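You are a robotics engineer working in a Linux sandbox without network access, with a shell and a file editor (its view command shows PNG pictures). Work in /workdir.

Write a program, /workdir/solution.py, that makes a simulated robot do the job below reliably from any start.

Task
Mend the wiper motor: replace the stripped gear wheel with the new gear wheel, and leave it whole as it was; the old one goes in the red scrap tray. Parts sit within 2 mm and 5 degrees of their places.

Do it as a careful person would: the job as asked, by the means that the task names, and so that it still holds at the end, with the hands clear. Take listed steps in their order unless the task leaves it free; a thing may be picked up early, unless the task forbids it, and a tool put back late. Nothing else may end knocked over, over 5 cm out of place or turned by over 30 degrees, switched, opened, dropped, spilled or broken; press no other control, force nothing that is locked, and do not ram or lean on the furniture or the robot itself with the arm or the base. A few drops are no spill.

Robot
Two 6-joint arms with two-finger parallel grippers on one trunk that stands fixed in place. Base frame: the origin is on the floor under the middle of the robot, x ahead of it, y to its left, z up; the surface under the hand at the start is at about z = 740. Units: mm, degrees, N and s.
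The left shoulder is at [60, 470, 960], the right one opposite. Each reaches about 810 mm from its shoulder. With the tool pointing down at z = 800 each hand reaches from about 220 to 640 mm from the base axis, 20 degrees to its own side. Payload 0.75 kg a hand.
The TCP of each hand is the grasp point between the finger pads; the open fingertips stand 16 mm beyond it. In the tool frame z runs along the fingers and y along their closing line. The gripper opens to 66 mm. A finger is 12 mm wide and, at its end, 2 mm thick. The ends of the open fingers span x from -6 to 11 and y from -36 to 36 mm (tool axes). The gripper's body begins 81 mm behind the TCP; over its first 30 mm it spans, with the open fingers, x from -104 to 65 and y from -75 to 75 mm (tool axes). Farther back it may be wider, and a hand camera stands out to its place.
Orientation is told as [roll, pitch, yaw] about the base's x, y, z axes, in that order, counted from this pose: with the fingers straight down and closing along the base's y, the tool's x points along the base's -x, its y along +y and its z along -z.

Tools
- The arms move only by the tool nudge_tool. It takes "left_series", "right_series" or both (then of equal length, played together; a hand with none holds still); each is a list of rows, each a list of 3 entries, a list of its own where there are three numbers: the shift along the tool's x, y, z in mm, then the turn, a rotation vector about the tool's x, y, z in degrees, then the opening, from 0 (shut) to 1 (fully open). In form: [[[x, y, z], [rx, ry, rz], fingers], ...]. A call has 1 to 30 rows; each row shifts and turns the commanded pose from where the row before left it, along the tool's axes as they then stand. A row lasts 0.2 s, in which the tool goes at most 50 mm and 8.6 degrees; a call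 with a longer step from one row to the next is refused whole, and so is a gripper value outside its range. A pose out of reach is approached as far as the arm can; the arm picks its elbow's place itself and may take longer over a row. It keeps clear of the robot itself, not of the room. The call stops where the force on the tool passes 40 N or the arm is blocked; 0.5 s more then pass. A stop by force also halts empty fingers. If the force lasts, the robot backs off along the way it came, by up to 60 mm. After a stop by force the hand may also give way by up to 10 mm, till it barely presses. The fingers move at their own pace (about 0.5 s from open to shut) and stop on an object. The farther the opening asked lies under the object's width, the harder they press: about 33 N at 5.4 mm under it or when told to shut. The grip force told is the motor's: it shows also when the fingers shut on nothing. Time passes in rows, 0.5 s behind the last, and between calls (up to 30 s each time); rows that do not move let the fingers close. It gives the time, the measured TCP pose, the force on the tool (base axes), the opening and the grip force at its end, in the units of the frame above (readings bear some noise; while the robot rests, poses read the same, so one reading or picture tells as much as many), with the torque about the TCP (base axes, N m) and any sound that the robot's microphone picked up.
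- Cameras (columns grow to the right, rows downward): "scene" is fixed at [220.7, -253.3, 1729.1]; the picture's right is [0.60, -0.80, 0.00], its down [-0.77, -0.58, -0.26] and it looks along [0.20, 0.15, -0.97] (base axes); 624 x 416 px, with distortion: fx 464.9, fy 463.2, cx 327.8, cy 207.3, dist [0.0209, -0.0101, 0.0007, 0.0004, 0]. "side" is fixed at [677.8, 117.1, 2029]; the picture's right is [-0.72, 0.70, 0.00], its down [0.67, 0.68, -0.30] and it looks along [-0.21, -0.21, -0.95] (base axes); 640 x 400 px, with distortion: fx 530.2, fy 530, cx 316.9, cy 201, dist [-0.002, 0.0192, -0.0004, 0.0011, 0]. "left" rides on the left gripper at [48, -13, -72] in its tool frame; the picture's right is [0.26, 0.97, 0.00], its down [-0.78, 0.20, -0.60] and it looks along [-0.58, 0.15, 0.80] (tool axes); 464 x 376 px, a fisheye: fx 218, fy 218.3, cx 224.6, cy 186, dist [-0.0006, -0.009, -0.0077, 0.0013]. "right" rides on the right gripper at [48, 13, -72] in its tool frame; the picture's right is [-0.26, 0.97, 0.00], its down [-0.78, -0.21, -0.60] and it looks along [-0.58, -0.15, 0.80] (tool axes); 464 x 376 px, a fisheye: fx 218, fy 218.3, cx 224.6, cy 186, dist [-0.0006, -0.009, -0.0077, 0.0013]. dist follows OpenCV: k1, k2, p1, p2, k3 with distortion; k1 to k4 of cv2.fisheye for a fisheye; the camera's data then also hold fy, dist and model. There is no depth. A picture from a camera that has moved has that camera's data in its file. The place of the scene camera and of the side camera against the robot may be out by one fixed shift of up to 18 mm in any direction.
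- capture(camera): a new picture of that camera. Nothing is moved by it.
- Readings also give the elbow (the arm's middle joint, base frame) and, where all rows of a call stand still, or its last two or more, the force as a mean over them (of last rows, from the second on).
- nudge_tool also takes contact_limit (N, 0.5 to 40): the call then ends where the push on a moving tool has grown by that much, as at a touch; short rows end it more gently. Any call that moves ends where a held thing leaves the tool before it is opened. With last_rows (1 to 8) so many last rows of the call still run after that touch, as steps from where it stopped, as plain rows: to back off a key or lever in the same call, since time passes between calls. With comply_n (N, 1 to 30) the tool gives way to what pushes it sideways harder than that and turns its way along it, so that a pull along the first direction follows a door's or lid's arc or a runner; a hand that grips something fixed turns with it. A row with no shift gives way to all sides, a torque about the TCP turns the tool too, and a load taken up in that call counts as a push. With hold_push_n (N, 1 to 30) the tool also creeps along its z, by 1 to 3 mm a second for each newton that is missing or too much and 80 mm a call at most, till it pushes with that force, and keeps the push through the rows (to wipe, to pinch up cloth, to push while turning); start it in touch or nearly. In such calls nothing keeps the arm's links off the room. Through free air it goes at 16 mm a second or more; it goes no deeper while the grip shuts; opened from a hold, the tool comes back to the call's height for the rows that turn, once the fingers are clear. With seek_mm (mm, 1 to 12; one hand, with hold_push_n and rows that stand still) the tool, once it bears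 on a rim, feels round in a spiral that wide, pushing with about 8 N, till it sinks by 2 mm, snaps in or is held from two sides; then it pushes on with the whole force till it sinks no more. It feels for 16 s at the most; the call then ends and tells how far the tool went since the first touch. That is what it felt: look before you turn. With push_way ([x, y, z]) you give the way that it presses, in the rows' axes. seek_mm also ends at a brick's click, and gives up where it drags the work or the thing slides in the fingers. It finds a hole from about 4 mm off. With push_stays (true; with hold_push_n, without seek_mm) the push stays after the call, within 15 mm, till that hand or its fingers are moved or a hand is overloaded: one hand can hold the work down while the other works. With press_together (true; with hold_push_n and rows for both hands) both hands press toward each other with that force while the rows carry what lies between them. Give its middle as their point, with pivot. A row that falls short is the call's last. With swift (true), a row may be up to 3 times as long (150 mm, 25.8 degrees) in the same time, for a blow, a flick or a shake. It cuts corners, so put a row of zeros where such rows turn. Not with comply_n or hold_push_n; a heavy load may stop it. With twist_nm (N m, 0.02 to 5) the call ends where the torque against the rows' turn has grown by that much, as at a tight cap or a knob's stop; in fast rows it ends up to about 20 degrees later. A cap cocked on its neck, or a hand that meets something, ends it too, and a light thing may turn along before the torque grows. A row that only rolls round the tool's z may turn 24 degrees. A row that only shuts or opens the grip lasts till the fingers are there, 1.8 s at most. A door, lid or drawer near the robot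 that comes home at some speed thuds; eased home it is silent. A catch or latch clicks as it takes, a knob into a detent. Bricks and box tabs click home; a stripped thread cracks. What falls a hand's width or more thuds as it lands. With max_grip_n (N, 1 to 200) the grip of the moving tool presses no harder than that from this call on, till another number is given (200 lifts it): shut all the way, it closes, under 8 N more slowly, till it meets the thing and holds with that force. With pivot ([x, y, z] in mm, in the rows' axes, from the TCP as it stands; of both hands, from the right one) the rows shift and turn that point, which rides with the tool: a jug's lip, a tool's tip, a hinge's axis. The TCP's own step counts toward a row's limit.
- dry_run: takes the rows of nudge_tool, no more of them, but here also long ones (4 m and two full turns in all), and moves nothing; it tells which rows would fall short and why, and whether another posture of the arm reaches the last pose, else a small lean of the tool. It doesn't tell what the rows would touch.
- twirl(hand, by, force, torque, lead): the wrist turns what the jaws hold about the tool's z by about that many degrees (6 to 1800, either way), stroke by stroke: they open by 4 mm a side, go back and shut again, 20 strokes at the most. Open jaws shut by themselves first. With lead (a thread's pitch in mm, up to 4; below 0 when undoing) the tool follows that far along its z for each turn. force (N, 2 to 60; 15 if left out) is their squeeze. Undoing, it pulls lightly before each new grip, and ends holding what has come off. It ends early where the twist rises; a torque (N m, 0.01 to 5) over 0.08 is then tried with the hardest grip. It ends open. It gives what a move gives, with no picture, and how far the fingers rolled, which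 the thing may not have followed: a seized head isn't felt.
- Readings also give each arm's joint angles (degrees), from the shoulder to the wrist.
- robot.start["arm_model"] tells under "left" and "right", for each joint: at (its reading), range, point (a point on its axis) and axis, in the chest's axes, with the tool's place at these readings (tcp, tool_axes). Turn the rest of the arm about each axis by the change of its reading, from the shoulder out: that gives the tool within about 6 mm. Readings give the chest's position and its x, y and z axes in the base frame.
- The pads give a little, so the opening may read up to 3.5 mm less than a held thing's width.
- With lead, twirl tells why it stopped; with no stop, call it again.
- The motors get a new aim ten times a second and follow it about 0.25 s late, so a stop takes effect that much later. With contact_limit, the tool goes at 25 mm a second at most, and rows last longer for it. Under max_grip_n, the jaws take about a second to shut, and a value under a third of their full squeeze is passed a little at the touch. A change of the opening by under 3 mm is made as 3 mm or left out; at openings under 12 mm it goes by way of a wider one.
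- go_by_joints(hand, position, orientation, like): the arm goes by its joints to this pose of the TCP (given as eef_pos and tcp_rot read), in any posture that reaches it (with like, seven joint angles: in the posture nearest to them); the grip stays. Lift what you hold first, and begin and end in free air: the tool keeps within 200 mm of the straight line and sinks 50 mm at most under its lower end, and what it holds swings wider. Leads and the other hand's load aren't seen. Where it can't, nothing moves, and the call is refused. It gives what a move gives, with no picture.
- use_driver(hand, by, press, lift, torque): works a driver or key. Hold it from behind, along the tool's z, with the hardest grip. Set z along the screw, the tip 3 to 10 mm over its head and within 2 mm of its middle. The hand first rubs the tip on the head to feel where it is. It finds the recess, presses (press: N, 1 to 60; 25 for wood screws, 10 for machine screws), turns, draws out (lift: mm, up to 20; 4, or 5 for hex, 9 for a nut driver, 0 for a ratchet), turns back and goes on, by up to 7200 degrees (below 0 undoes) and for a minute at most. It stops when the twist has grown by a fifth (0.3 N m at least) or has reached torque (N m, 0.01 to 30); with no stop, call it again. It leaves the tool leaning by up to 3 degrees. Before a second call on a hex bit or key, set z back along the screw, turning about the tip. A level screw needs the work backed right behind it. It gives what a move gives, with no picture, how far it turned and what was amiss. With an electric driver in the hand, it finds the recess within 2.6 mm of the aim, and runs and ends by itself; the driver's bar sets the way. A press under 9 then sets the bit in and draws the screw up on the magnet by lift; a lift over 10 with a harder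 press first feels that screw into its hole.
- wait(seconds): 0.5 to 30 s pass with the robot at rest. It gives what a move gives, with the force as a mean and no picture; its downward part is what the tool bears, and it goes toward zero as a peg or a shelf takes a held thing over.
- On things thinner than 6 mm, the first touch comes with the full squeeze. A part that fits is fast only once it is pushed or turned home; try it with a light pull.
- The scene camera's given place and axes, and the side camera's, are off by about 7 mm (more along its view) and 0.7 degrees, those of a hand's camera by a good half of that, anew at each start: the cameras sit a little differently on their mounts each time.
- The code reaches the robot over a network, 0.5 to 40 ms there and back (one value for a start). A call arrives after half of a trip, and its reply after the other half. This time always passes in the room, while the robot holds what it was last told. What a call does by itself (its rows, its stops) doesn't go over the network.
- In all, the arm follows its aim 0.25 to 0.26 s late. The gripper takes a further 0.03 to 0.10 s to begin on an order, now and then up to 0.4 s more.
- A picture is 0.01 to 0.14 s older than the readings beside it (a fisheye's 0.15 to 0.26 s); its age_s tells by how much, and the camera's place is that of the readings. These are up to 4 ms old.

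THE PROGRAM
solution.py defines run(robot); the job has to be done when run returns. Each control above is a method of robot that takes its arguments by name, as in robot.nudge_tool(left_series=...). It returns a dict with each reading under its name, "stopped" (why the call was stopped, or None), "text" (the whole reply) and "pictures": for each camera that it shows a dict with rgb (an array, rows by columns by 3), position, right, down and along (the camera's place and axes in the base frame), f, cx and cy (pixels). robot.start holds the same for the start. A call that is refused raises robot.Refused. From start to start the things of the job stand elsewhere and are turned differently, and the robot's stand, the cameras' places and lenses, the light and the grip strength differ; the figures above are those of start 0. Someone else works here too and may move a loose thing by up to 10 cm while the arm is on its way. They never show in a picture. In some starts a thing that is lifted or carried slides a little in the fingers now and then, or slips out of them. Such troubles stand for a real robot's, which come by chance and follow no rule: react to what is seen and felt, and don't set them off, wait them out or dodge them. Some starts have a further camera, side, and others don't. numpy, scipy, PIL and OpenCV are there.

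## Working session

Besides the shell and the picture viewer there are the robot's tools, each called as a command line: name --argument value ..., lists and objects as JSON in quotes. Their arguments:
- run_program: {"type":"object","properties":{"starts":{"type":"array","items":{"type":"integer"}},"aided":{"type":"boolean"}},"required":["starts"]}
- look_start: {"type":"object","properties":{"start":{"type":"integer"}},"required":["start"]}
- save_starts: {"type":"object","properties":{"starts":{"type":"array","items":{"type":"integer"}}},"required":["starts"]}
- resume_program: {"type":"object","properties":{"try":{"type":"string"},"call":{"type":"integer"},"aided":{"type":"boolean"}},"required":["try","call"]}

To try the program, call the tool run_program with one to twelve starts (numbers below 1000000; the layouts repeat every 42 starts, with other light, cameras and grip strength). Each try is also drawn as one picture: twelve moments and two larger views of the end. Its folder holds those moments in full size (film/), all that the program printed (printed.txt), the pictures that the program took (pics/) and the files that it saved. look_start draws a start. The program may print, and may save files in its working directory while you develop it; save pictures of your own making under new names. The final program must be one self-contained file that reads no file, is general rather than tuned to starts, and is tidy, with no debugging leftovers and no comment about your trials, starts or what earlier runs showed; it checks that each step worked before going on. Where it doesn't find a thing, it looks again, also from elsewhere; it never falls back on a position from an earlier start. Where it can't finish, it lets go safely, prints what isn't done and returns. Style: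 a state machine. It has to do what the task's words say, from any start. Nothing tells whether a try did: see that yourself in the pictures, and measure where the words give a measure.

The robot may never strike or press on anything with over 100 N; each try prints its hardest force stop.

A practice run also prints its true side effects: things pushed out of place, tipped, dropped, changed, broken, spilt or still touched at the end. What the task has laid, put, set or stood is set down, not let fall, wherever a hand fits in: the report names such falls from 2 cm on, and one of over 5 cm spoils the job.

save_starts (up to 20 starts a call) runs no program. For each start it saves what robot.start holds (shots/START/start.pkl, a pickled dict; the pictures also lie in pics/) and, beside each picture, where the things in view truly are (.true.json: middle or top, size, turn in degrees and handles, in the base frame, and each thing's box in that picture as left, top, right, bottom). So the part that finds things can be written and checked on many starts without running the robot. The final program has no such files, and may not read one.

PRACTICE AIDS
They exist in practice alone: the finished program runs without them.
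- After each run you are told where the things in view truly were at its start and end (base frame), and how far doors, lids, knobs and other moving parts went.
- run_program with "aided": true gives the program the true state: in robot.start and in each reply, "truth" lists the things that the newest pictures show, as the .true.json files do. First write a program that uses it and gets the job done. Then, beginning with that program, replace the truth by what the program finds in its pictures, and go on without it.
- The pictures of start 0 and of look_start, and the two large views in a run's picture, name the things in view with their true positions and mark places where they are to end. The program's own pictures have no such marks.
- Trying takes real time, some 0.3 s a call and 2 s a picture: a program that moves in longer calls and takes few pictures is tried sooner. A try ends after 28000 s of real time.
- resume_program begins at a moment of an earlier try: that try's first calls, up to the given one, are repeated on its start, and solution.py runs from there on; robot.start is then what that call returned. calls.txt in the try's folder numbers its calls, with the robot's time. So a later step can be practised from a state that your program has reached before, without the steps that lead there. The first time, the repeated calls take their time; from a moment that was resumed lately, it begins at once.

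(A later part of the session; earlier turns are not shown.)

```bash
cd /workdir && cat src/40_things.py src/50_hand.py
```

```text
# ------------------------------------------------------------------------------- the board and the motor

TABLE_TOP, BOARD_TOP = 740.0, 752.0
BOARD_X, BOARD_Y = (-125.0, 175.0), (-294.0, 256.0)
RESTS = [(-50.4, -204.2, 779.0), (125.2, 111.3, 779.0)]
CASE = frame(turn([0.6, 0.2, 0.0]), (0.0, 0.0, 782.3))     # the motor's frame: the middle of the case's floor
RIM = 18.3
BORE = ring((0, 0, 0), 2.5, 12).points

# What stands on the board for good, as upright walls with round ends: start, end, radius, top.
FIXTURES = [((0, 0), (0, 0), 49, 784), ((42, -70), (42, -112), 29, 807), ((42, -50), (42, 22), 9, 792),
            ((25, -89), (59, -89), 25, 783)]
FIXTURES += [(point[:2], point[:2], 4, 801) for point in ring((0, 0, 0), 33, 16).points]
FIXTURES += [(rest[:2], rest[:2], 14, rest[2]) for rest in RESTS]


def yellow_inside(inner, outer):
    return ((warmth(inner) - warmth(outer) > 0.05) & (yellowness(inner) > 0.075) & (redness(outer) < 0.2)
            & (brightness(inner) > 70) & (brightness(outer) > 50))


def shaded_outside(inner, outer):
    return (yellowness(inner) > 0.075) & (brightness(outer) < 0.85 * brightness(inner)) | yellow_inside(inner, outer)


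def grey_inside(inner, outer):
    return (warmth(outer) - warmth(inner) > 0.06) & (warmth(inner) < 0.16)


def white_inside(inner, outer):
    return (inner[..., 2] > 1.15 * outer[..., 2]) & (warmth(inner) < 0.15) & (brightness(inner) > 70)


def pale_inside(inner, outer):
    return (inner[..., 2] > 1.1 * outer[..., 2]) & (warmth(inner) < 0.15) & (brightness(inner) > 45)


def colourless_inside(inner, outer):
    apart = (warmth(outer) - warmth(inner) > 0.035) | (redness(outer) > 0.2) | black_inside(outer, inner)
    on_steel = (warmth(outer) < 0.02) & (warmth(inner) - warmth(outer) > 0.025)
    return (apart | on_steel) & (warmth(inner) < 0.21) & (brightness(inner) > 55)


def black_inside(inner, outer):
    return (brightness(inner) < 0.65 * brightness(outer)) & (brightness(inner) < 100)


def darker_inside(inner, outer):
    return brightness(inner) < 0.88 * brightness(outer)


def blue_inside(inner, outer):
    return (blueness(inner) - blueness(outer) > 0.15) & (blueness(inner) > 0.08)


def blue_outside(inner, outer):
    return blue_inside(outer, inner)


def brass_inside(inner, outer):
    return (warmth(inner) > 0.17) & (redness(inner) > 0.03)


def brown_inside(inner, outer):
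    return (redness(inner) > 0.07) & (redness(inner) < 0.3) & (warmth(inner) > 0.12)


def red_inside(inner, outer):
    return (redness(inner) > 0.28) & (redness(outer) < 0.2)


def yellow(rgb):
    return ramp(yellowness(rgb), 0.055, 0.085) * ramp(warmth(rgb), 0.12, 0.18)


def black(rgb):
    return ramp(brightness(rgb), 115, 90) * ramp(warmth(rgb), 0.14, 0.08) * ramp(np.abs(blueness(rgb)), 0.25, 0.15)


def board_outline(eye):
    edges = [far_side(side, eye) for side in rectangle(BOARD_X, BOARD_Y, BOARD_TOP, 8, yellow_inside)]
    edges += [near_side(side, eye) for side in rectangle(BOARD_X, BOARD_Y, BOARD_TOP, 8, shaded_outside)]
    for rest in RESTS:
        edges += [far_side(ring(rest, 13.4, 20, grey_inside), eye), near_side(ring(rest, 5.5, 12, darker_inside), eye)]
    return edges + rectangle((7.3, 15.4), (-107.2, -70.7), 782.3, 4, white_inside, 1)[:3]


def motor_outline(eye):
    """The label, the tops of two legs, and the rim of the gear case."""
    edges = rectangle((35.9, 48.5), (-109.6, -62.8), 23.7, 3, white_inside, 1)
    for leg in ((-32.2, 27.05, 0.4), (-32.2, -27.0, 0.4)):
        edges += [ring(leg, 6.65, 12, grey_inside), ring(leg, 2.8, 12, darker_inside)]
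    return edges + [ring((0, 0, RIM), 35.8, 50, grey_inside)]


def inland(x, y):
    """How far these places lie inside the board's edge."""
    return np.minimum.reduce([x - BOARD_X[0], BOARD_X[1] - x, y - BOARD_Y[0], BOARD_Y[1] - y])


def ground(x, y, margin=0.0):
    """The height of the board or the table at these places; the board counts from a margin inside its edge."""
    return np.where(inland(x, y) > margin, BOARD_TOP, TABLE_TOP)


def clearance(points, walls):
    """How far the nearest of the points stays from the walls."""
    least = np.inf
    for start, end, radius, top in walls:
        run, apart = np.subtract(end, start), points[:, :2] - start
        share = np.clip(apart @ run / (run @ run + 1e-9), 0, 1)
        aside = np.linalg.norm(apart - share[:, None] * run, axis=1) - radius
        least = min(least, np.maximum(aside, points[:, 2] - top).min())
    return least


def cloud(corners):
    """Corners and points between them, close enough together to follow the lens's bending."""
    corners = np.array(corners, float)
    shares = np.linspace(0, 0.5, 3)[:, None]
    return (corners[:, None, None] + (corners[None, :, None] - corners[:, None, None]) * shares).reshape(-1, 3)


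def box(xs, ys, zs):
    return cloud([(x, y, z) for x in xs for y in ys for z in zs])


BOARD_PIECES = [np.vstack([ring((x, y, z), 14, 12).points for z in (BOARD_TOP, top)]) for x, y, top in RESTS]
BOARD_PIECES.append(box((7, 77), (-108, -70), (BOARD_TOP, 783)))
MOTOR_PIECES = [box((16, 68), (-136, -50), (-25, 16)), box((32, 52), (-130, -50), (0, 24)),
                box((33, 51), (-50, 28), (-10, 9)), box((-39, -25), (-34, 34), (-30, 1))]
CASE_PIECES = [np.vstack([ring((0, 0, z), 36, 24).points for z in (-6, RIM)])]


# ------------------------------------------------------------------------------------------ loose things

def tilted(*tilts):
    return [turn([0, 0, yaw]) @ turn([0, tilt, 0]) for tilt in tilts for yaw in range(0, 360, 30)]


class Thing:
    """Something loose.  Its frame has its origin at its foot, and z along its axis.

    likeness(rgb) is near 1 on its colour.  That shows at its spots, and from afar within patch mm of its middle,
    which lies level mm up its axis.
    """

    lifts, tilts = (0,), (0.0,)
    play, reaches = (1.0, 1.0, 1.0), (20, 12, 7, 4, 2)

    def __init__(self, name):
        self.name, self.pose, self.under, self.seated = name, None, None, False
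        self.distance = 30 + 1.3 * self.patch          # from how far above the tips get a good view of it

    def middle(self, pose=None):
        return carry(self.pose if pose is None else pose, (0, 0, self.level))

    def points(self, pose=None):
        return carry(self.pose if pose is None else pose, np.vstack(self.pieces))

    def rough_outline(self, eye):
        """The edges to find it by from any side; outline(eye) has those to place it by."""
        return self.outline(eye)

    def laid(self, axes, spot):
        """Its pose with these axes, its middle over the spot and its lowest point as high as the spot."""
        pose = frame(axes, spot - axes[:, 2] * self.level)
        return offset(pose, UP * (spot[2] - self.points(pose)[:, 2].min()))

    def gap(self, pose):
        """How far it is off the ground."""
        x, y, z = self.points(pose).T
        return (z - ground(x, y, 4)).min()

    def lurch(self, pose):
        """How much more it would be tilted in the nearest of the ways it rests on level ground."""
        return min((tilt - angle(pose[:3, 2], UP) for tilt in self.tilts), key=abs)

    def oddness(self, pose, walls):
        """0 for a pose in which it rests on level ground, 0.5 if the walls prop it, 1 or more if it cannot be."""
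        gap = self.gap(pose)
        unborne = min(abs(gap), abs(min(gap, clearance(self.points(pose), walls))))
        sunken = ramp(clearance(self.middle(pose)[None], FIXTURES), -3, -8)
        return min(0.5, unborne / 20) + min(0.5, (abs(gap) + abs(self.lurch(pose))) / 30) + sunken

    def rested(self, pose, eye):
        """The pose slid along the line of sight till it bears on the ground."""
        sight = self.middle(pose) - eye
        return offset(pose, -sight * self.gap(pose) / sight[2])

    def seen_at(self, pose, eye):
        """Takes a fitted pose; one that is about at rest on the ground is taken to be quite so."""
        if abs(self.lurch(pose)) < 5:
            axes = turn(unit(np.cross(UP, pose[:3, 2])) * self.lurch(pose)) @ pose[:3, :3]
            pose = frame(axes, self.middle(pose) - axes[:, 2] * self.level)
        self.pose = self.rested(pose, eye) if abs(self.gap(pose)) < 8 else pose

    def postures(self, eye, place):
        """The ways it may lie on the ground or on the motor, where its middle shows at this place."""
        poses = [self.rested(frame(axes, place - axes[:, 2] * self.level), eye) for axes in self.turns]
        lifts = self.lifts if clearance(place[None] * [1, 1, 0], FIXTURES) < 20 else (0,)
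        return [offset(pose, (eye - place) * lift / (eye - place)[2]) for lift in lifts for pose in poses]


class Tray(Thing):
    level, patch, floor = 15.0, 50.0, 4.0
    play, reaches = (1.0, 1.0, 8.0), (50, 35, 20, 12, 7, 4, 2)
    pieces = [box((-55, 55), (-60, 60), (0, 30))]
    spots = ring((0, 0, 20), 44, 24).points
    turns = [turn([0, 0, yaw]) for yaw in range(0, 180, 20)]

    def likeness(self, rgb):
        return ramp(redness(rgb), 0.2, 0.3) * ramp(warmth(rgb), 0.3, 0.2)

    def outline(self, eye):
        return ([far_side(side, eye) for side in rectangle((-55, 55), (-60, 60), 30, 5, red_inside, 8)]
                + [near_side(side, eye) for side in rectangle((-53, 53), (-58, 58), 1, 5, red_inside, 8)])

    def walls(self):
        corners = carry(self.pose, [(-53, -58, 30), (53, -58, 30), (53, 58, 30), (-53, 58, 30)])
        sides = [(a[:2], b[:2], 2, max(a[2], b[2])) for a, b in zip(corners, np.roll(corners, 1, 0))]
        return sides + [(self.middle()[:2], self.middle()[:2], 50, self.pose[2, 3] + self.floor)]


# Where a part is gripped: its width there, the grip's middle, and the poses it may have in the tips' frame,
# each with a measure of how little it is liked.
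Handle = namedtuple("Handle", "width middle holds")


class Part(Thing):
    """A round part of the motor, made of tiers (radius, bottom, top); the last one is its hub.

    Its foot begins to engage entry mm over the floor of the case, and is home at seat mm.
    """

    lifts, snaps = (0, 25, 48), False
    turns = [np.eye(3)] + tilted(30, 60)

    def __init__(self, name):
        super().__init__(name)
        self.pieces = [np.vstack([ring((0, 0, z), radius, 24).points for z in ends]) for radius, *ends in self.tiers]
        self.radius = max(tier[0] for tier in self.tiers)

    def rough_outline(self, eye):
        edges = []
        for tier in self.tiers:
            radius, *ends = tier
            rims = [ring((0, 0, z), radius, int(2 * radius), self.rough_test) for z in ends]
            edges += [beside(edge, set(self.tiers) - {tier}, eye)
                      for edge in silhouette(*rims, eye) + flanks(*tier, self.rough_test, eye)]
        return edges

    def walls(self):
        return [(self.middle()[:2], self.middle()[:2], self.radius, self.points()[:, 2].max())]

    def handles(self):
        """Where it may be gripped as it lies, the best first."""
        radius, bottom, top = self.tiers[-1]
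        middle = UP * (bottom + 0.36 * (top - bottom))
        leans = {15: 0, 5: 12, 25: 12, 35: 24, -10: 45, 45: 50, -25: 70, 55: 90}
        holds = [(inverse(leaning(middle, 0, lean)), dislike) for lean, dislike in leans.items()]
        return [Handle(2 * radius, middle, holds)]


class Gear(Part):
    """A wheel that lies on its rim or with its shaft up is gripped by the shaft, across it or along it."""

    tiers = [(5.0, 0.0, 27.0), (29.4, 27.0, 39.0), (8.8, 39.0, 54.0)]
    level, patch, entry, seat, shaft = 33.0, 26.0, 0.4, -26.6, 10.0
    spots, tilts = ring((0, 0, 33), 22, 24).points, (0.0, 46.5, 90.0, 143.0, 180.0)
    over = frame(turn([180, 0, 0]), UP * 2 * level)
    turns = [np.eye(3), over[:3, :3]] + tilted(23, 46.5, 68, 90, 116, 143)

    @property
    def inverted(self):
        return angle(self.pose[:3, 2], UP) > 75

    def outline(self, eye):
        face = ring((0, 0, 39), 28.8, 58, self.test, 3.0)
        return [face] if angle(eye - UP * 39, UP) < 68 else self.rough_outline(eye)

    def handles(self):
        leans = {-65: 0, -70: 5, -60: 5, -15: 90, 0: 95, 15: 100, 30: 115}
        holds = [(inverse(self.over @ leaning(UP * 54, 0, lean) @ frame(origin=UP * 6)), dislike)
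                 for lean, dislike in leans.items()]
        return [Handle(self.shaft, UP * 12, holds)] * self.inverted + super().handles()


class NewGear(Gear):
    test, rough_test = staticmethod(pale_inside), staticmethod(colourless_inside)

    def likeness(self, rgb):
        return ramp(warmth(rgb), 0.13, 0.09) * ramp(brightness(rgb), 45, 65) * ramp(redness(rgb), 0.15, 0.1)


class OldGear(Gear):
    test = rough_test = staticmethod(brown_inside)

    def likeness(self, rgb):
        return ramp(redness(rgb), 0.07, 0.11) * ramp(redness(rgb), 0.35, 0.27) * ramp(warmth(rgb), 0.13, 0.18)


class Disc(Part):
    tiers = [(24.0, 0.0, 1.7), (13.0, 1.7, 13.0)]
    level, patch, entry, seat = 9.0, 13.0, 28.4, 12.4
    spots = ring((0, 0, 12), 11.5, 24).points

    def likeness(self, rgb):
        return ramp(blueness(rgb), 0.08, 0.2)

    def outline(self, eye):
        return (silhouette(ring((0, 0, 1.8), 13.3, 40, blue_inside), ring((0, 0, 13.25), 12.95, 40, blue_inside), eye)
                + silhouette(*(ring((0, 0, z), 24, 48, brass_inside) for z in (0.9, 1.5)), eye)
                + [near_side(ring((0, 0, 13), 10, 30, blue_outside), eye)])

    rough_outline = outline


class Cover(Part):
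    tiers = [(31.0, 0.0, 6.0), (36.0, 6.0, 9.0), (18.6, 9.0, 21.0)]
    level, patch, entry, seat, snaps = 9.0, 33.0, RIM, RIM - 6.0, True
    spots, rough_test = ring((0, 0, 9), 28, 24).points, staticmethod(black_inside)

    def likeness(self, rgb):
        return black(rgb)

    def outline(self, eye):
        return silhouette(ring((0, 0, 6), 35.6, 80, black_inside), ring((0, 0, 8.9), 35.8, 80, black_inside), eye)


# -------------------------------------------------------------------------------------------------- hand

SAFE_HEIGHT = 826.0          # nothing on the board stands as high
OPENING = 18.0               # how much wider than a part the fingers open
FINGER = [cloud([(4.9, 0, 0), (-4.9, 0, 0), (4.9, 2.1, 0), (-4.9, 2.1, 0), (12, 3, -32), (12, 13, -32),
                 (-28, 6.5, -62), (-28, 25, -62)]),
          cloud([(12, 8, -32), (15, 15, -42), (15, 35, -42), (15, 35, -55), (15, 15, -55), (-28, 6.5, -62),
                 (-28, 55, -62)])]
GRIPPER = np.vstack([box((-114, 67), (-81, 81), (-92,)), box((30, 66), (0, 28), (-81,))])      # with room to spare
SWEEP = ring((0, 0, -92), 115, 24).points                                  # of the gripper's body, as it rolls
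BACK = frame(origin=UP * -24)                                               # the way from a grip, and to it
LOOKOUTS = [(-110, -130, 950), (-130, 40, 950), (-110, -290, 950), (40, -230, 950), (10, -40, 950), (120, -150, 920)]
FAR_REACHES = (35, 25, 16, 10, 6, 3, 2)

# The pose of the tips in a picture, that of the motor if it shows, and the share of the landmarks that was found.
< truncated lines 346-432 >
...doubt @ slope.T + np.diag([2.0] * 3 + [0.2] * 3))
        x, y, yaw, *bias = gain @ difference(self.base @ arm.pose, tip)
        self.doubt -= gain @ slope @ self.doubt
        self.base, arm.bias = offset(self.base, (x, y, 0, 0, 0, yaw)), arm.bias + bias
        arm.note(arm.told)

    def settle_on(self, sighting):
        self.oriented = sighting.motor is not None
        if self.oriented:
            self.motor = sighting.motor
            self.learn(sighting.tip)
        if sighting.share > 0.35:
            self.error = difference(self.base @ self.arm.pose, sighting.tip)
        self.picture.pose = self.tip @ self.camera

    def look(self):
        """Takes a picture and corrects the poses of the tips, the motor and the load."""
        self.capture()
        sighting = self.landmarks(self.tip, 2.5, 1.0, (10, 6, 3, 2))
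        if sighting.share < 0.6:
            farther = self.landmarks(self.tip, 15, 3, FAR_REACHES)
            sighting = farther if farther.share > max(0.5, sighting.share + 0.15) else sighting
        self.settle_on(sighting)
        if self.load:
            self.load.pose = self.tip @ self.hold
            if not self.load.seated:
                self.watch_load()

    def find_board(self):
        """Looks for the yellow board with the black motor on it, turned any way, in a new picture."""
        self.capture()
        cell = 6
        layers = []
        for height, likeness in ((BOARD_TOP, yellow), (BOARD_TOP + 45, black)):
            places, rgb, shown = self.picture.plan_view(height, None, cell)
            layers.append(((likeness(rgb) - 0.2) * shown).astype(np.float32))
        grid = np.stack(np.meshgrid(*[np.arange(-60, 61) * cell] * 2, [0], indexing="ij"), -1)[:, :, 0]
        guesses = []
        for yaw in range(0, 360, 4):
            x, y, _ = np.moveaxis(grid @ turn(UP * yaw), -1, 0)
            motor = (np.hypot(x, y) < 34) | ((np.abs(x - 42) < 27) & (np.abs(y + 91) < 40))
            score = sum(cv2.filter2D(layer, -1, shape.astype(np.float32), borderType=cv2.BORDER_CONSTANT)
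                        for layer, shape in zip(layers, ((inland(x, y) > 0) & ~motor, 3 * motor)))
            best = np.unravel_index(score.argmax(), score.shape)
            guesses.append((score[best], inverse(frame(turn(UP * yaw), places[best] * [1, 1, 0]))))
        board = max(guesses, key=lambda guess: guess[0])[1]
        sighting = self.landmarks(board @ self.tip, 25, 5, FAR_REACHES)
        if sighting.motor is None:
            return False
        self.base, self.found_board = board @ self.base, True
        self.doubt[:3, :3] += np.diag(np.square([50, 50, 10]))
        self.settle_on(sighting)
        return True

    def screened(self, picture, thing, pose):
        """The mask of what hides a thing at this pose: the fingers, nearer things, and the wall of the case."""
        eye = picture.pose[:3, 3]
        hidden = picture.hidden_by([other for other in self.things if other is not thing and other.pose is not None
                                    and length(other.middle() - eye) < length(thing.middle(pose) - eye)])
        x, y, z = carry(inverse(self.motor), thing.middle(pose))
        if np.hypot(x, y) < 8 and z < RIM - 2:
            hidden |= 1 - picture.shape(self.motor, [ring((0, 0, RIM), 30.5, 36).points])
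        return hidden

    def match(self, thing, pose, spread, reaches, pivot=None, views=None, rough=False):
        """Fits a thing near a pose, in the newest picture or in all views; gives its pose and the share found.

        spread tells how far it may shift along the pivot's axes and turn about them.
        """
        pivot = frame(origin=thing.middle(pose)) if pivot is None else pivot

        def moved(values):
            return pivot @ frame(turn(values[3:]), values[:3]) @ inverse(pivot) @ pose

        bodies = [Body(picture, lambda values, camera=picture.pose: inverse(camera) @ moved(values),
                       thing.rough_outline if rough else thing.outline, self.screened(picture, thing, pose))
                  for picture in views or [self.picture]]
        result = fit(bodies, spread, reaches)
        return moved(result.values), (result.found / np.maximum(30, result.sought)).min()

    def credible(self, thing, pose):
        """Whether the newest picture has the thing's colour at this pose, and the case's bore does not show through."""
        picture, hidden = self.picture, self.screened(self.picture, thing, pose)
        bore = picture.share(carry(self.motor, BORE), lambda rgb: (brightness(rgb) < 55) > thing.likeness(rgb),
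                             hidden | 1 - picture.shape(pose, thing.pieces))
        return not bore > 0.6 and picture.share(carry(pose, thing.spots), thing.likeness, hidden) > 0.3

    def pinched(self, hold):
        """The nearest hold that flat fingers allow: with the part's axis in the plane between them."""
        axes = swing(hold[:3, 2], hold[:3, 2] * [1, 0, 1]) @ hold[:3, :3]
        return frame(axes, carry(hold, self.handle.middle) * [1, 0, 1] - axes @ self.handle.middle)

    def watch_load(self):
        """Checks how the part sits in the fingers, since it may slide and turn between them."""
        pose = self.tip @ self.pinched(self.hold)
        for spread, reaches in (((1, 0.3, 1, 0.5, 2, 0.1), (4, 2, 2)), ((4, 0.3, 4, 0.5, 10, 0.1), (20, 12, 7, 4, 2, 2))):
            seen, share = self.match(self.load, pose, spread, reaches, self.tip)
            hold = inverse(self.tip) @ seen
            x, y, z = carry(hold, self.handle.middle)
            if share > 0.55 and abs(x) < 8 and abs(y) < 1.5 and abs(z) < 12:
                self.hold = hold
                break
        self.load.pose = self.tip @ self.hold

    def follow(self, thing, near=False):
        """Corrects the pose of a thing that has kept its place, or very nearly so; tells whether it has."""
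        searches = [(1.5, (7, 4, 2, 2))] if near else [(3, (12, 7, 4, 2, 2)), (8, FAR_REACHES[1:])]
        for (shift, reaches), rough in product(searches, (False, True)):
            pose, share = self.match(thing, thing.pose, (shift, shift, 0.7 * shift) + thing.play, reaches, rough=rough)
            if share > (0.36 if length(thing.middle(pose) - thing.middle()) < 2.5 else 0.55):
                thing.seen_at(pose, self.picture.pose[:3, 3])
                return True
        return False

    def glimpses(self, thing):
        """Places in the newest picture with the thing's colour and size, the best first."""
        picture, cell = self.picture, 3
        hidden = (picture.hidden_by([other for other in self.things if other not in (thing, thing.under) and not other.seated])
                  | picture.shape(np.eye(4), BOARD_PIECES, 2) | picture.shape(self.motor, MOTOR_PIECES, 2))
        places, rgb, shown = picture.plan_view(BOARD_TOP + thing.level, hidden, cell)
        layers = np.dstack([thing.likeness(rgb) * shown, shown]).astype(np.float32)

        def within(radius):
            kernel = cv2.getStructuringElement(cv2.MORPH_ELLIPSE, (2 * int(radius / cell) + 1,) * 2)
            return cv2.filter2D(layers, -1, kernel.astype(np.float32)), kernel.sum()

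        (inner, area), (outer, _) = within(thing.patch), within(1.8 * thing.patch)
        outer -= inner
        score = inner[..., 0] / np.maximum(inner[..., 1], 0.5 * area) - outer[..., 0] / (outer[..., 1] + 1)
        score[(np.abs(places[..., 0] + 10) > 210) | (np.abs(places[..., 1] + 60) > 400)] = 0
        found = []
        while score.max() > 0.25 and len(found) < 3:
            found.append(places[np.unravel_index(score.argmax(), score.shape)])
            score[np.linalg.norm(places - found[-1], axis=-1) < 2 * thing.patch] = 0
        return found

    def visit(self, place):
        """Looks down from a place; tells whether the hand could get there."""
        try:
            self.travel(self.natural(np.array(place, float), 0))
        except OutOfReach:
            return False
        return True

    def recognise(self, thing, place):
        """Finds the thing near a place in the newest picture, however it lies, and makes sure of it from aside."""
        first, walls, spread, poses = self.picture, self.walls(thing), 0.3 * thing.reaches[0], []

        def ranked(matches, least):
            scores = [share * self.credible(thing, pose) - 0.3 * thing.oddness(pose, walls) for pose, share in matches]
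            return [matches[index][0] for index in np.argsort(scores)[::-1] if scores[index] > least]

        for pose in ranked([self.match(thing, pose, (spread, spread, 3, 3, 3, 8), thing.reaches, rough=True)
                            for glimpse in self.glimpses(thing) if length((glimpse - place)[:2]) < 60
                            for pose in thing.postures(first.pose[:3, 3], glimpse)], 0.18):
            if all(angle(pose[:3, 2], other[:3, 2]) + length((pose - other)[:3, 3]) > 8 for other in poses):
                poses.append(pose)
        if not poses:
            return False
        place = thing.middle(poses[0]) + UP * thing.distance
        aside = self.tip[:3, 1] * np.copysign(50, (place - self.tip[:3, 3]) @ self.tip[:3, 1])
        if not (self.visit(place + aside) or self.visit(place - aside)):
            return False
        poses = ranked([self.match(thing, pose, [4] * 6, (12, 7, 4, 2, 2), views=[first, self.picture], rough=rough)
                        for pose in poses[:12] for rough in (False, True)], 0.38)
        if poses:
            thing.seen_at(poses[0], self.picture.pose[:3, 3])
        return bool(poses)

    def inspect(self, thing, place):
        """Looks for the thing from close above a place; after a failed grip, it doubts what it knew."""
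        if not any(self.visit(place + [ahead, 0, thing.distance]) for ahead in (0, 30)):
            return False
        return (thing.pose is not None and not self.tried and self.follow(thing) and self.credible(thing, thing.pose)
                and thing.oddness(thing.pose, self.walls(thing)) < 0.7) or self.recognise(thing, place)

    def find(self, thing):
        """Looks for the thing where it was, then where else the picture hints at it, then from the lookouts."""
        if thing.pose is not None and self.inspect(thing, thing.middle()):
            return True
        thing.pose = None
        return any(self.inspect(thing, place) for lookout in [None] + LOOKOUTS
                   if lookout is None or self.visit(lookout) for place in self.glimpses(thing))

    # -- moving

    def bearing(self, place):
        away = place - carry(self.base, self.arm.shoulder)
        return np.degrees(np.arctan2(away[1], away[0]))

    def takes(self, tip):
        """Whether the arm takes a pose, and keeps the hand off the leaflet that leans back from behind the board."""
        x, _, z = carry(tip, np.vstack([GRIPPER, np.zeros(3)])).T
        behind = self.found_board and np.any(x > BOARD_X[1] + 20 + 0.65 * (z - TABLE_TOP))
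        return not behind and self.arm.reaches(self.reading(tip))

    def natural(self, place, lean=15):
        """The tips at a place, leaning away from the shoulder by lean degrees, or as near to that as the arm can."""
        for more in sorted(range(-30, 45, 5), key=abs):
            tip = leaning(place, self.bearing(place), lean + more)
            if self.takes(self.raised(tip)):
                return tip
        raise OutOfReach(place.round())

    def walls(self, but):
        return FIXTURES + [wall for thing in self.things if thing is not but and thing.pose is not None
                           for wall in thing.walls()]

    def stance(self, part, poses, holds, keep_spin=False, room=-np.inf):
        """The handiest pose of the tips that has the part at one of the poses, with any spin and one of the holds."""
        hand = np.vstack(finger_pieces(self.handle.width + OPENING) + [GRIPPER])
        walls, options = self.walls(part), []
        for pose, (hold, dislike), spin in product(poses, holds, range(0, 360, 10)):
            tip = pose @ frame(turn(UP * spin)) @ inverse(hold)
            points = carry(tip, hand)
            if np.all(points[:, 2] > ground(points[:, 0], points[:, 1])) and (free := clearance(points, walls)) > room:
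                awkward = length(difference(leaning(tip[:3, 3], self.bearing(tip[:3, 3]), 15), tip)[3:])
                dislike += 40 * sum(length(difference(tried, tip)) < 25 for tried in self.tried)
                options.append((awkward + dislike + 10 * max(0, 8 - free) + 60 * (keep_spin and spin > 0), tip))
        for _, tip in sorted(options, key=lambda option: option[0]):
            if self.takes(tip @ BACK) and self.takes(tip) and self.takes(self.raised(tip @ BACK)):
                return tip
        raise OutOfReach(poses[0][:3, 3].round())

    def choose_grip(self, part):
        """Settles by which handle and in which hold the part is to be taken."""
        for self.handle in part.handles():
            with suppress(OutOfReach):
                self.tried.append(self.stance(part, [part.pose], self.handle.holds))
                self.hold = inverse(self.tried[-1]) @ part.pose
                return
        raise OutOfReach(f"the {part.name} at {part.middle().round()}")

    def raised(self, tip):
        """The pose straight above, at which the hand and its load pass over everything."""
        lowest = carry(tip, np.vstack([SWEEP, self.load.points(self.hold) if self.load else np.zeros(3)]))[:, 2].min()
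        tops = [thing.points()[:, 2].max() + 10 for thing in self.things
                if thing is not self.load and thing.pose is not None]
        return offset(tip, UP * max(0.0, max([SAFE_HEIGHT] + tops) - lowest))

    def go(self, tip, pace=25.0, push=None):
        self.arm.move(self.reading(tip), pace, None if push is None else self.base[:3, :3].T @ UP * -push)
        if self.load and not self.grips(self.handle.width):
            raise Stopped(f"the {self.load.name} has left the fingers")

    def grips(self, width):
        return abs(self.arm.gap - width + 1) < 3

    def rise(self):
        goal = self.raised(self.tip)
        if goal[2, 3] > self.tip[2, 3] + 3:
            self.go(goal, 12)

    def fly(self, goal):
        """Goes to the goal, or to a safe height over it."""
        way = difference(self.tip, goal)
        if length(way[:2]) + length(way[3:]) > 8:
            self.rise()
        self.go(self.raised(goal))

    def travel(self, goal):
        self.fly(goal)
        self.look()

    def load_in(self, place):
        """The load's foot in the frame of a place."""
        return carry(inverse(place), self.load.pose[:3, 3])

    def bring(self, place, height, pace=4.0, push=None):
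        """Brings the load's foot to a height over a place and its axis in line, and looks."""
        axes = self.load.pose[:3, :3]
        pose = frame(swing(axes[:, 2], place[:3, 2]) @ axes, carry(place, UP * height))
        self.go(pose @ inverse(self.hold), pace, push)
        self.look()
```

```bash
cd /workdir && cat src/60_job.py
```

```text
# --------------------------------------------------------------------------------------------------- job

OVERVIEWS = [(320, -170, 950), (270, -20, 960), (400, -330, 960), (250, -330, 1000)]      # in the base frame


class Failed(Exception):
    """A step did not work and cannot be tried again."""


class Job:
    """The state machine: each state is a method that gives the next one."""

    MOST_TURNS = 40

    def __init__(self, robot):
        self.robot = robot
        self.old, self.new = OldGear("stripped gear wheel"), NewGear("new gear wheel")
        self.disc, self.cover, self.tray = Disc("contact disc"), Cover("cover"), Tray("scrap tray")
        self.old.under = self.tray
        self.parts = [self.old, self.new, self.disc, self.cover]
        self.hand = Hand(robot, self.parts + [self.tray])
        self.stack = [self.old, self.disc, self.cover]      # the parts in or on the gear case, from the bottom up
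        self.whole = [self.new, self.disc, self.cover]
        for part in self.stack:
            part.seated = True
        self.part = self.then = None    # the part in work, and the state that follows its lifting
        self.scrapped, self.turns, self.failures = False, 0, 0

    def run(self):
        state = self.make_room
        while state:
            try:
                state = state()
            except Stopped as stop:
                print("stopped:", stop)
                state = self.recover
            except (Failed, OutOfReach, self.robot.Refused) as trouble:
                print(f"cannot go on ({type(trouble).__name__}): {trouble}")
                state = self.give_up
        self.report()

    def take_turn(self):
        self.turns += 1
        if self.turns > self.MOST_TURNS:
            self.turns -= 3
            raise Failed("too many attempts")

    # -- getting ready

    def make_room(self):
        left = Arm(self.robot, "left")
        left.move(frame(left.pose[:3, :3], (250, 330, 1030)))
        return self.find_motor

    def find_motor(self):
        hand = self.hand
        self.take_turn()
        hand.rise()
        if not hand.load:
            hand.arm.fingers(FULL_GAP)
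        for place in OVERVIEWS:
            hand.fly(hand.natural(carry(hand.base, place), 0))
            if (hand.camera is not None or hand.calibrate()) and hand.find_board():
                break
        else:
            raise Failed("the work board is not in sight")
        self.place_stack()
        for place in ((-110, -200, 950), (-70, -90, 920)):
            hand.visit(place)
        return self.then if hand.load else self.find_things

    def find_things(self):
        for thing in (self.new, self.tray):
            if thing.pose is None:
                self.find(thing)
        return self.plan

    def find(self, thing):
        if not self.hand.find(thing):
            raise Failed(f"the {thing.name} is not to be found")

    def seat_of(self, part):
        return self.hand.motor @ frame(origin=UP * part.seat)

    def place_stack(self):
        for part in self.stack:
            if part.seated:
                part.pose = self.seat_of(part)

    def plan(self):
        """Picks the next part to move and where it goes."""
        self.take_turn()
        if self.stack != self.whole[:len(self.stack)]:
            self.part = self.stack[-1]
            self.then = self.scrap if self.part is self.old else self.park
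        elif self.stack and not self.stack[-1].seated:
            self.part, self.then = self.stack[-1], self.line_up
        elif not self.scrapped:
            self.part, self.then = self.old, self.scrap
        elif self.stack != self.whole:
            self.part, self.then = self.whole[len(self.stack)], self.line_up
        else:
            return self.withdraw
        return self.approach

    # -- taking a part

    def approach(self):
        hand, part = self.hand, self.part
        if not part.seated:
            self.find(part)
        hand.choose_grip(part)
        hand.arm.fingers(hand.handle.width + OPENING)
        hand.travel(self.short_of_grip(22))
        return self.grasp

    def short_of_grip(self, distance):
        return self.part.pose @ inverse(self.hand.hold) @ frame(origin=UP * -distance)

    def grasp(self):
        """Closes in on the part, looking at each step, and shuts the fingers.

        The fingers or their shade may hide a loose part.  At the last, or if it lay where it was thought to lie
        when that happened before, the width at which they stop is left to tell whether they have it.
        """
        hand, part = self.hand, self.part

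        def in_place(near):
            self.place_stack()
            return hand.oriented if part.seated else hand.follow(part, near) or near or len(hand.tried) > 1

        for distance, play in ((20, 0), (6, 0), (0, 0), (0, 0.9), (0, 0.9), (0, 1.2), (0, 1.6), (None, 2.2)):
            seen = in_place(not distance)
            miss = length(carry(inverse(self.short_of_grip(0)), hand.tip[:3, 3]) * [1, 1, 0.7])
            if seen and miss < play:
                break
            if not seen or distance is None:
                self.back_off()
                return self.find_motor if part.seated else self.plan
            if distance == 0 or miss > distance + 4:
                hand.go(self.short_of_grip(distance), 10 if distance > 6 else 4)
                hand.look()
        hand.arm.fingers(0)
        if not hand.grips(hand.handle.width):
            print(f"the fingers shut to {hand.arm.gap:.0f} mm: that is not the grip sought on the {part.name}")
            if isinstance(part, Gear) and (part.inverted or hand.grips(part.shaft)):
                part.pose, hand.tried = part.pose @ part.over, []
            return self.let_go
        hand.look()
        in_place(True)
        hand.load, hand.hold, hand.tried = part, inverse(hand.tip) @ part.pose, []
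        return self.draw_out if part.seated else self.pick_up

    def back_off(self):
        self.hand.go(self.hand.tip @ BACK, 4)

    def draw_out(self):
        """Draws the part straight up out of the case, and pulls harder for as long as it sticks."""
        hand, part, pull = self.hand, self.part, 0
        while (height := hand.load_in(hand.motor)[2]) < part.entry + 1.5:
            hand.bring(hand.motor, min(height + 10, part.entry + 6), 2.5, -pull)
            pull = pull + 5 if hand.load_in(hand.motor)[2] < height + 2 else 0
            if pull > 30:
                raise Failed(f"the {part.name} does not come out")
        return self.lifted()

    def pick_up(self):
        self.hand.go(offset(self.hand.tip, UP * 15), 3)
        return self.lifted()

    def lifted(self):
        """A part that is held too far aslant to be put in is first laid down for a better grip."""
        self.stack = [part for part in self.stack if part is not self.part]
        self.part.seated = False
        self.hand.look()
        return self.park if self.then == self.line_up and angle(self.hand.hold[:3, 2], -UP) > 40 else self.then

    # -- putting it somewhere

    def carry_over(self, places, **wishes):
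        """Carries the load over the handiest of these places, and gives that one."""
        hand = self.hand
        tip = hand.stance(self.part, places, [(hand.hold, 0)], **wishes)
        place = tip @ hand.hold
        hand.travel(tip)
        return place

    def set_down(self, place):
        """Lowers the load till it bears on what lies at the place."""
        hand = self.hand
        hand.bring(offset(place, UP * 6), 0, 10)
        for depth in (2, 5, 8):
            hand.bring(offset(place, UP * -depth), 0, 2, 0)
            if self.part.pose[2, 3] - place[2, 3] > 1.2 - depth:
                break
        return self.let_go

    def places_on(self, spot):
        """The poses in which the part may be laid on a spot.

        A wheel that is held across its shaft is turned so far that it settles with its hub up.  One that is held
        along its shaft is laid with the shaft towards the shoulder, where it can then be taken across.
        """
        if self.hand.handle.width != Gear.shaft:
            return [self.part.laid(np.eye(3), spot)]
        tilt, most = (68, 120) if angle(self.hand.hold[:3, 2], UP) > 45 else (148, 40)
        return [self.part.laid(turn(UP * (self.hand.bearing(spot) + yaw)) @ turn([0, tilt, 0]), spot)
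                for yaw in range(-most, most + 1, 20)]

    def bare(self, spot):
        """Whether nothing unlooked-for shows on the board round this spot."""
        picture = self.hand.picture
        points = np.vstack([ring(spot, radius, 24).points for radius in range(8, int(self.part.radius) + 8, 8)])
        hidden = picture.hidden_by(self.hand.things) | picture.shape(self.hand.motor, MOTOR_PIECES + CASE_PIECES, 3)
        return not picture.share(points[inland(*points.T[:2]) > 4], yellow, hidden) < 0.9

    def free_spots(self):
        """Spots on the board for the part, well apart: first those that are roomy, near the case and in easy reach."""
        hand, radius, rated, spots = self.hand, self.part.radius, [], []
        walls = hand.walls(self.part)
        for x, y in product(np.arange(*BOARD_X, 6), np.arange(*BOARD_Y, 6)):
            free = clearance(np.array([(x, y, 0)]), walls) - radius
            place = carry(inverse(hand.base), (x, y, BOARD_TOP))
            if free > 5 and inland(x, y) > 24 and place[0] > 240:
                room = min(free, inland(x, y) - radius + 12, 30)
                stretch = max(0.0, length((place - hand.arm.shoulder)[:2]) - 585)
                rated.append((np.hypot(x, y) - 8 * room + 4 * stretch, x, y))
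        for _, x, y in sorted(rated):
            if all(length(spot[:2] - (x, y)) > 15 for spot in spots):
                spots.append(np.array([x, y, BOARD_TOP]))
        return spots

    def park(self):
        """Lays the part on a free spot of the board."""
        hand = self.hand
        for spot in self.free_spots():
            if hand.takes(leaning(spot + UP * 80, hand.bearing(spot), 15)) and self.bare(spot):
                with suppress(OutOfReach):
                    place = self.carry_over(self.places_on(spot), room=4)
                    if self.bare(spot):
                        return self.set_down(place)
        raise Failed(f"there is no room for the {self.part.name}")

    def scrap(self):
        hand, tray = self.hand, self.tray

        def floor():
            return carry(tray.pose, UP * tray.floor)

        for _ in range(3):
            axes = self.carry_over(self.places_on(floor()))[:3, :3]
            if hand.follow(tray):
                hand.bring(self.part.laid(axes, floor() + UP * 32), 0, 12)
                if hand.follow(tray):
                    return self.set_down(self.part.laid(axes, floor()))
            self.find(tray)
        raise Failed("the tray does not keep still")

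    def line_up(self):
        self.place_stack()
        place = self.hand.motor @ frame(origin=UP * (self.part.entry + 8))
        self.carry_over([place], keep_spin=self.part is not self.new)
        return self.insert if self.hand.oriented else self.find_motor

    def insert(self):
        """Lines the part up just over its seat and lowers it; where it lands though well aimed, aims a little aside."""
        hand, part = self.hand, self.part
        aims = [np.zeros(3)] * 3 + [turn(UP * yaw) @ [1.3, 0, 0] for yaw in range(0, 720, 72)]
        for _ in range(len(aims)):
            aim = frame(origin=aims[0])
            hand.bring(hand.motor @ aim, part.entry + 6)
            for attempt in range(6):
                hand.bring(hand.motor @ aim, part.entry + 2.5)
                if length(hand.load_in(hand.motor @ aim)[:2]) < 0.5 + 0.1 * attempt:
                    break
            hand.bring(hand.motor @ aim, part.entry - 4, 2, 0)
            x, y, z = hand.load_in(hand.motor @ aim)
            if z < part.entry - 1.5:
                return self.push_home
            if np.hypot(x, y) < 0.9:
                aims.pop(0)
        raise Failed(f"the {part.name} does not go in")

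    def push_home(self):
        """Lowers the part into its seat, and pushes harder for as long as it sticks or has not snapped in."""
        hand, part, push = self.hand, self.part, 0
        part.seated, hand.arm.sounds = True, ""
        while push <= 40:
            height = hand.load_in(hand.motor)[2]
            if "snap" in hand.arm.sounds if part.snaps else height < part.seat + 0.7:
                break
            hand.bring(hand.motor, max(height - 10, part.seat - 1.5), 2.5, push)
            push += 5 * (hand.load_in(hand.motor)[2] > height - 2)
        return self.let_go

    def let_go(self):
        hand, part = self.hand, self.part
        if hand.load:
            hand.go(hand.tip, push=0)
        hand.arm.fingers(hand.handle.width + OPENING if part.pose[2, 2] > 0.9 else FULL_GAP)
        hand.load = None
        self.back_off()
        return self.withdraw if self.failures else self.check

    def check(self):
        """Looks where the part has come to lie."""
        hand, part = self.hand, self.part
        self.stack = [other for other in self.stack if other is not part]
        if part.seated:
            hand.look()
            part.seated = self.sits_home(part)
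        if part is self.old and not part.seated and self.in_tray():
            part.pose, self.scrapped = None, True
            return self.plan
        if not part.seated:
            self.find(part)
        x, y, z = carry(inverse(hand.motor), part.middle())
        if part.seated or (np.hypot(x, y) < 25 + part.radius and z > 0):
            self.stack.append(part)
        self.place_stack()
        return self.plan

    def sits_home(self, part):
        seat = self.seat_of(part)
        pose, share = self.hand.match(part, seat, (2, 2, 2, 2, 2, 0.1), (8, 4, 2, 2))
        x, y, z = part.middle(pose) - part.middle(seat)
        play = 0.7 if part.snaps and "snap" not in self.hand.arm.sounds else 1.6
        return (share > 0.5 and self.hand.credible(part, pose)
                and np.hypot(x, y) < 1.6 and z < play and angle(pose[:3, 2], seat[:3, 2]) < 3)

    def in_tray(self):
        """Whether the old wheel shows in the scrap tray."""
        self.find(self.tray)
        inside = np.array([(x, y, 22) for x in range(-44, 45, 4) for y in range(-48, 49, 4)])
        return self.hand.picture.share(carry(self.tray.pose, inside), self.old.likeness) > 0.08

    # -- troubles and the end

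    def recover(self):
        """After a move was cut short: finds out whether the part is still in the fingers, and goes on from there."""
        hand, part = self.hand, self.part
        self.take_turn()
        if not hand.load:
            hand.rise()
            return self.withdraw if self.failures else self.find_motor
        hand.arm.fingers(0)
        if hand.grips(hand.handle.width):
            return self.let_go if part.seated else self.pick_up
        part.pose, hand.load = hand.tip @ hand.hold, None
        if length(hand.tip[:2, 3]) < 10:
            part.pose = self.seat_of(part)
        return self.let_go

    def give_up(self):
        """Puts down what is in the fingers: on a free spot, or failing that, wherever the hand is."""
        self.failures += 1
        if self.failures > 3:
            return None
        if not self.hand.load:
            return self.withdraw
        self.then = self.park if self.failures == 1 else self.lower
        return self.let_go if self.part.seated else self.then

    def lower(self):
        hand, height = self.hand, np.inf
        while hand.tip[2, 3] < height - 2:
            height = hand.tip[2, 3]
            hand.go(offset(hand.tip, UP * -6), 2, 0)
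        return self.let_go

    def withdraw(self):
        self.hand.fly(self.hand.natural(carry(self.hand.base, OVERVIEWS[0]), 0))

    def report(self):
        undone = [f"the {part.name} is not in its place" for index, part in enumerate(self.whole)
                  if self.stack[:index + 1] != self.whole[:index + 1] or not part.seated]
        undone += ["the stripped gear wheel is not in the scrap tray"] * (not self.scrapped)
        print("not done: " + "; ".join(undone) if undone else "done: the motor is mended and the old wheel is scrapped")


def run(robot):
    Job(robot).run()
```

```bash
cd /workdir && sed -n 12,112p src/50_hand.py
```

```text
LOOKOUTS = [(-110, -130, 950), (-130, 40, 950), (-110, -290, 950), (40, -230, 950), (10, -40, 950), (120, -150, 920)]
FAR_REACHES = (35, 25, 16, 10, 6, 3, 2)

# The pose of the tips in a picture, that of the motor if it shows, and the share of the landmarks that was found.
Sighting = namedtuple("Sighting", "tip motor share")


class OutOfReach(Exception):
    """There is no way for the hand to get at a place."""


def finger_pieces(gap):
    return [(piece + [0, gap / 2, 0]) * [1, side, 1] for piece in FINGER for side in (-1, 1)]


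def finger_outline(gap):
    strokes = [((4.85, 0.1, 0), (-4.85, 0.1, 0), 5, 0.15), ((-4.85, 0.1, 0), (-27.6, 6.5, -61.5), 14, 0.03),
               ((11.9, 13, -31.5), (4.85, 2.1, 0), 12, 0.05)]
    return [stroke(*((np.array(ends) + [0, gap / 2, 0]) * [1, side, 1])[::side], count, black_inside, margin)
            for *ends, count, margin in strokes for side in (-1, 1)]


class Hand:
    """The right hand with its camera: knows where its tips, the motor and the loose things are on the board."""

    def __init__(self, robot, things):
        self.robot, self.things = robot, things
        self.arm = Arm(robot, "right")
        self.base = np.eye(4)                   # the robot's base frame
        self.doubt = np.diag(np.square([0, 0, 0, 0.3, 0.4, 0.4, 2.5, 2.5, 2.5]))    # of its x, y, yaw and joints
        self.error = np.zeros(6)                # from where the arm puts the tips to where they were seen
        self.mount = self.camera = None         # the camera in the tips' frame: as it is told, and as it truly is
        self.motor = CASE
        self.load = self.hold = None            # the part in the fingers, and its pose in the tips' frame
        self.handle = None                      # where that part is gripped
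        self.tried = []                         # poses of the tips at which it has failed to grip that part
        self.picture = None
        self.found_board = False
        self.oriented = False                   # whether the motor showed in the newest picture

    @property
    def tip(self):
        return offset(self.base @ self.arm.pose, self.error)

    def reading(self, tip):
        return inverse(self.base) @ frame(turn(-self.error[3:]) @ tip[:3, :3], tip[:3, 3] - self.error[:3])

    # -- seeing

    def calibrate(self):
        """Finds the camera's true place on the hand from the open fingers, where they show against the light."""
        picture = Picture(self.robot.capture(camera="right")["pictures"]["right"])
        self.mount = inverse(self.arm.told) @ picture.pose
        fingers = Body(picture, lambda step: inverse(offset(self.mount, step)),
                       lambda eye: finger_outline(self.arm.gap), None)
        result = fit([fingers], [3, 3, 3, 0.2, 0.2, 0.2], (20, 14, 8, 4, 2, 2))
        if result.found[0] > 0.7 * result.sought[0]:
            self.camera = offset(self.mount, result.values)
        return self.camera is not None

    def capture(self):
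        picture = self.picture = Picture(self.robot.capture(camera="right")["pictures"]["right"])
        self.arm.note(picture.pose @ inverse(self.mount))
        picture.pose = self.tip @ self.camera
        picture.hidden |= picture.shape(self.tip, finger_pieces(self.arm.gap), 2)
        if self.load:
            self.load.pose = self.tip @ self.hold

    def landmarks(self, tip, shift, tilt, reaches):
        """Fits the board and the motor to the newest picture, near this pose of the tips."""
        picture = self.picture
        picture.pose = tip @ self.camera
        hidden = picture.hidden_by(self.things)

        def board(values):
            return inverse(offset(tip, values[:6]) @ self.camera)

        bodies = [Body(picture, board, board_outline, hidden),
                  Body(picture, lambda values: board(values) @ offset(self.motor, values[6:]), motor_outline, hidden)]
        values, found, sought = fit(bodies, [shift] * 3 + [tilt] * 3 + [0.3, 0.3, 0.1, 0.25, 0.25, 0.25], reaches)
        share = found.sum() / max(50, sought.sum())
        motor = offset(self.motor, values[6:]) if share > 0.5 and found[1] > 30 else None
        return Sighting(offset(tip, values[:6]), motor, share)

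    def learn(self, tip):
        """Corrects the robot's stand and the bias of its joints by a sighting of the tips: a Kalman filter's step."""
        arm, axes = self.arm, self.base[:3, :3]
        spin = np.r_[np.radians(np.cross(UP, tip[:3, 3] - self.base[:3, 3])), UP]
        slope = np.column_stack([np.eye(6, 2), spin, np.kron(np.eye(2), axes) @ arm.forward(arm.joints)[1]])
        self.doubt[:3, :3] += np.diag([0.05, 0.05, 0.001])
        gain = self.doubt @ slope.T @ np.linalg.inv(slope @ self.doubt @ slope.T + np.diag([2.0] * 3 + [0.2] * 3))
        x, y, yaw, *bias = gain @ difference(self.base @ arm.pose, tip)
        self.doubt -= gain @ slope @ self.doubt
        self.base, arm.bias = offset(self.base, (x, y, 0, 0, 0, yaw)), arm.bias + bias
        arm.note(arm.told)

    def settle_on(self, sighting):
        self.oriented = sighting.motor is not None
        if self.oriented:
            self.motor = sighting.motor
            self.learn(sighting.tip)
```

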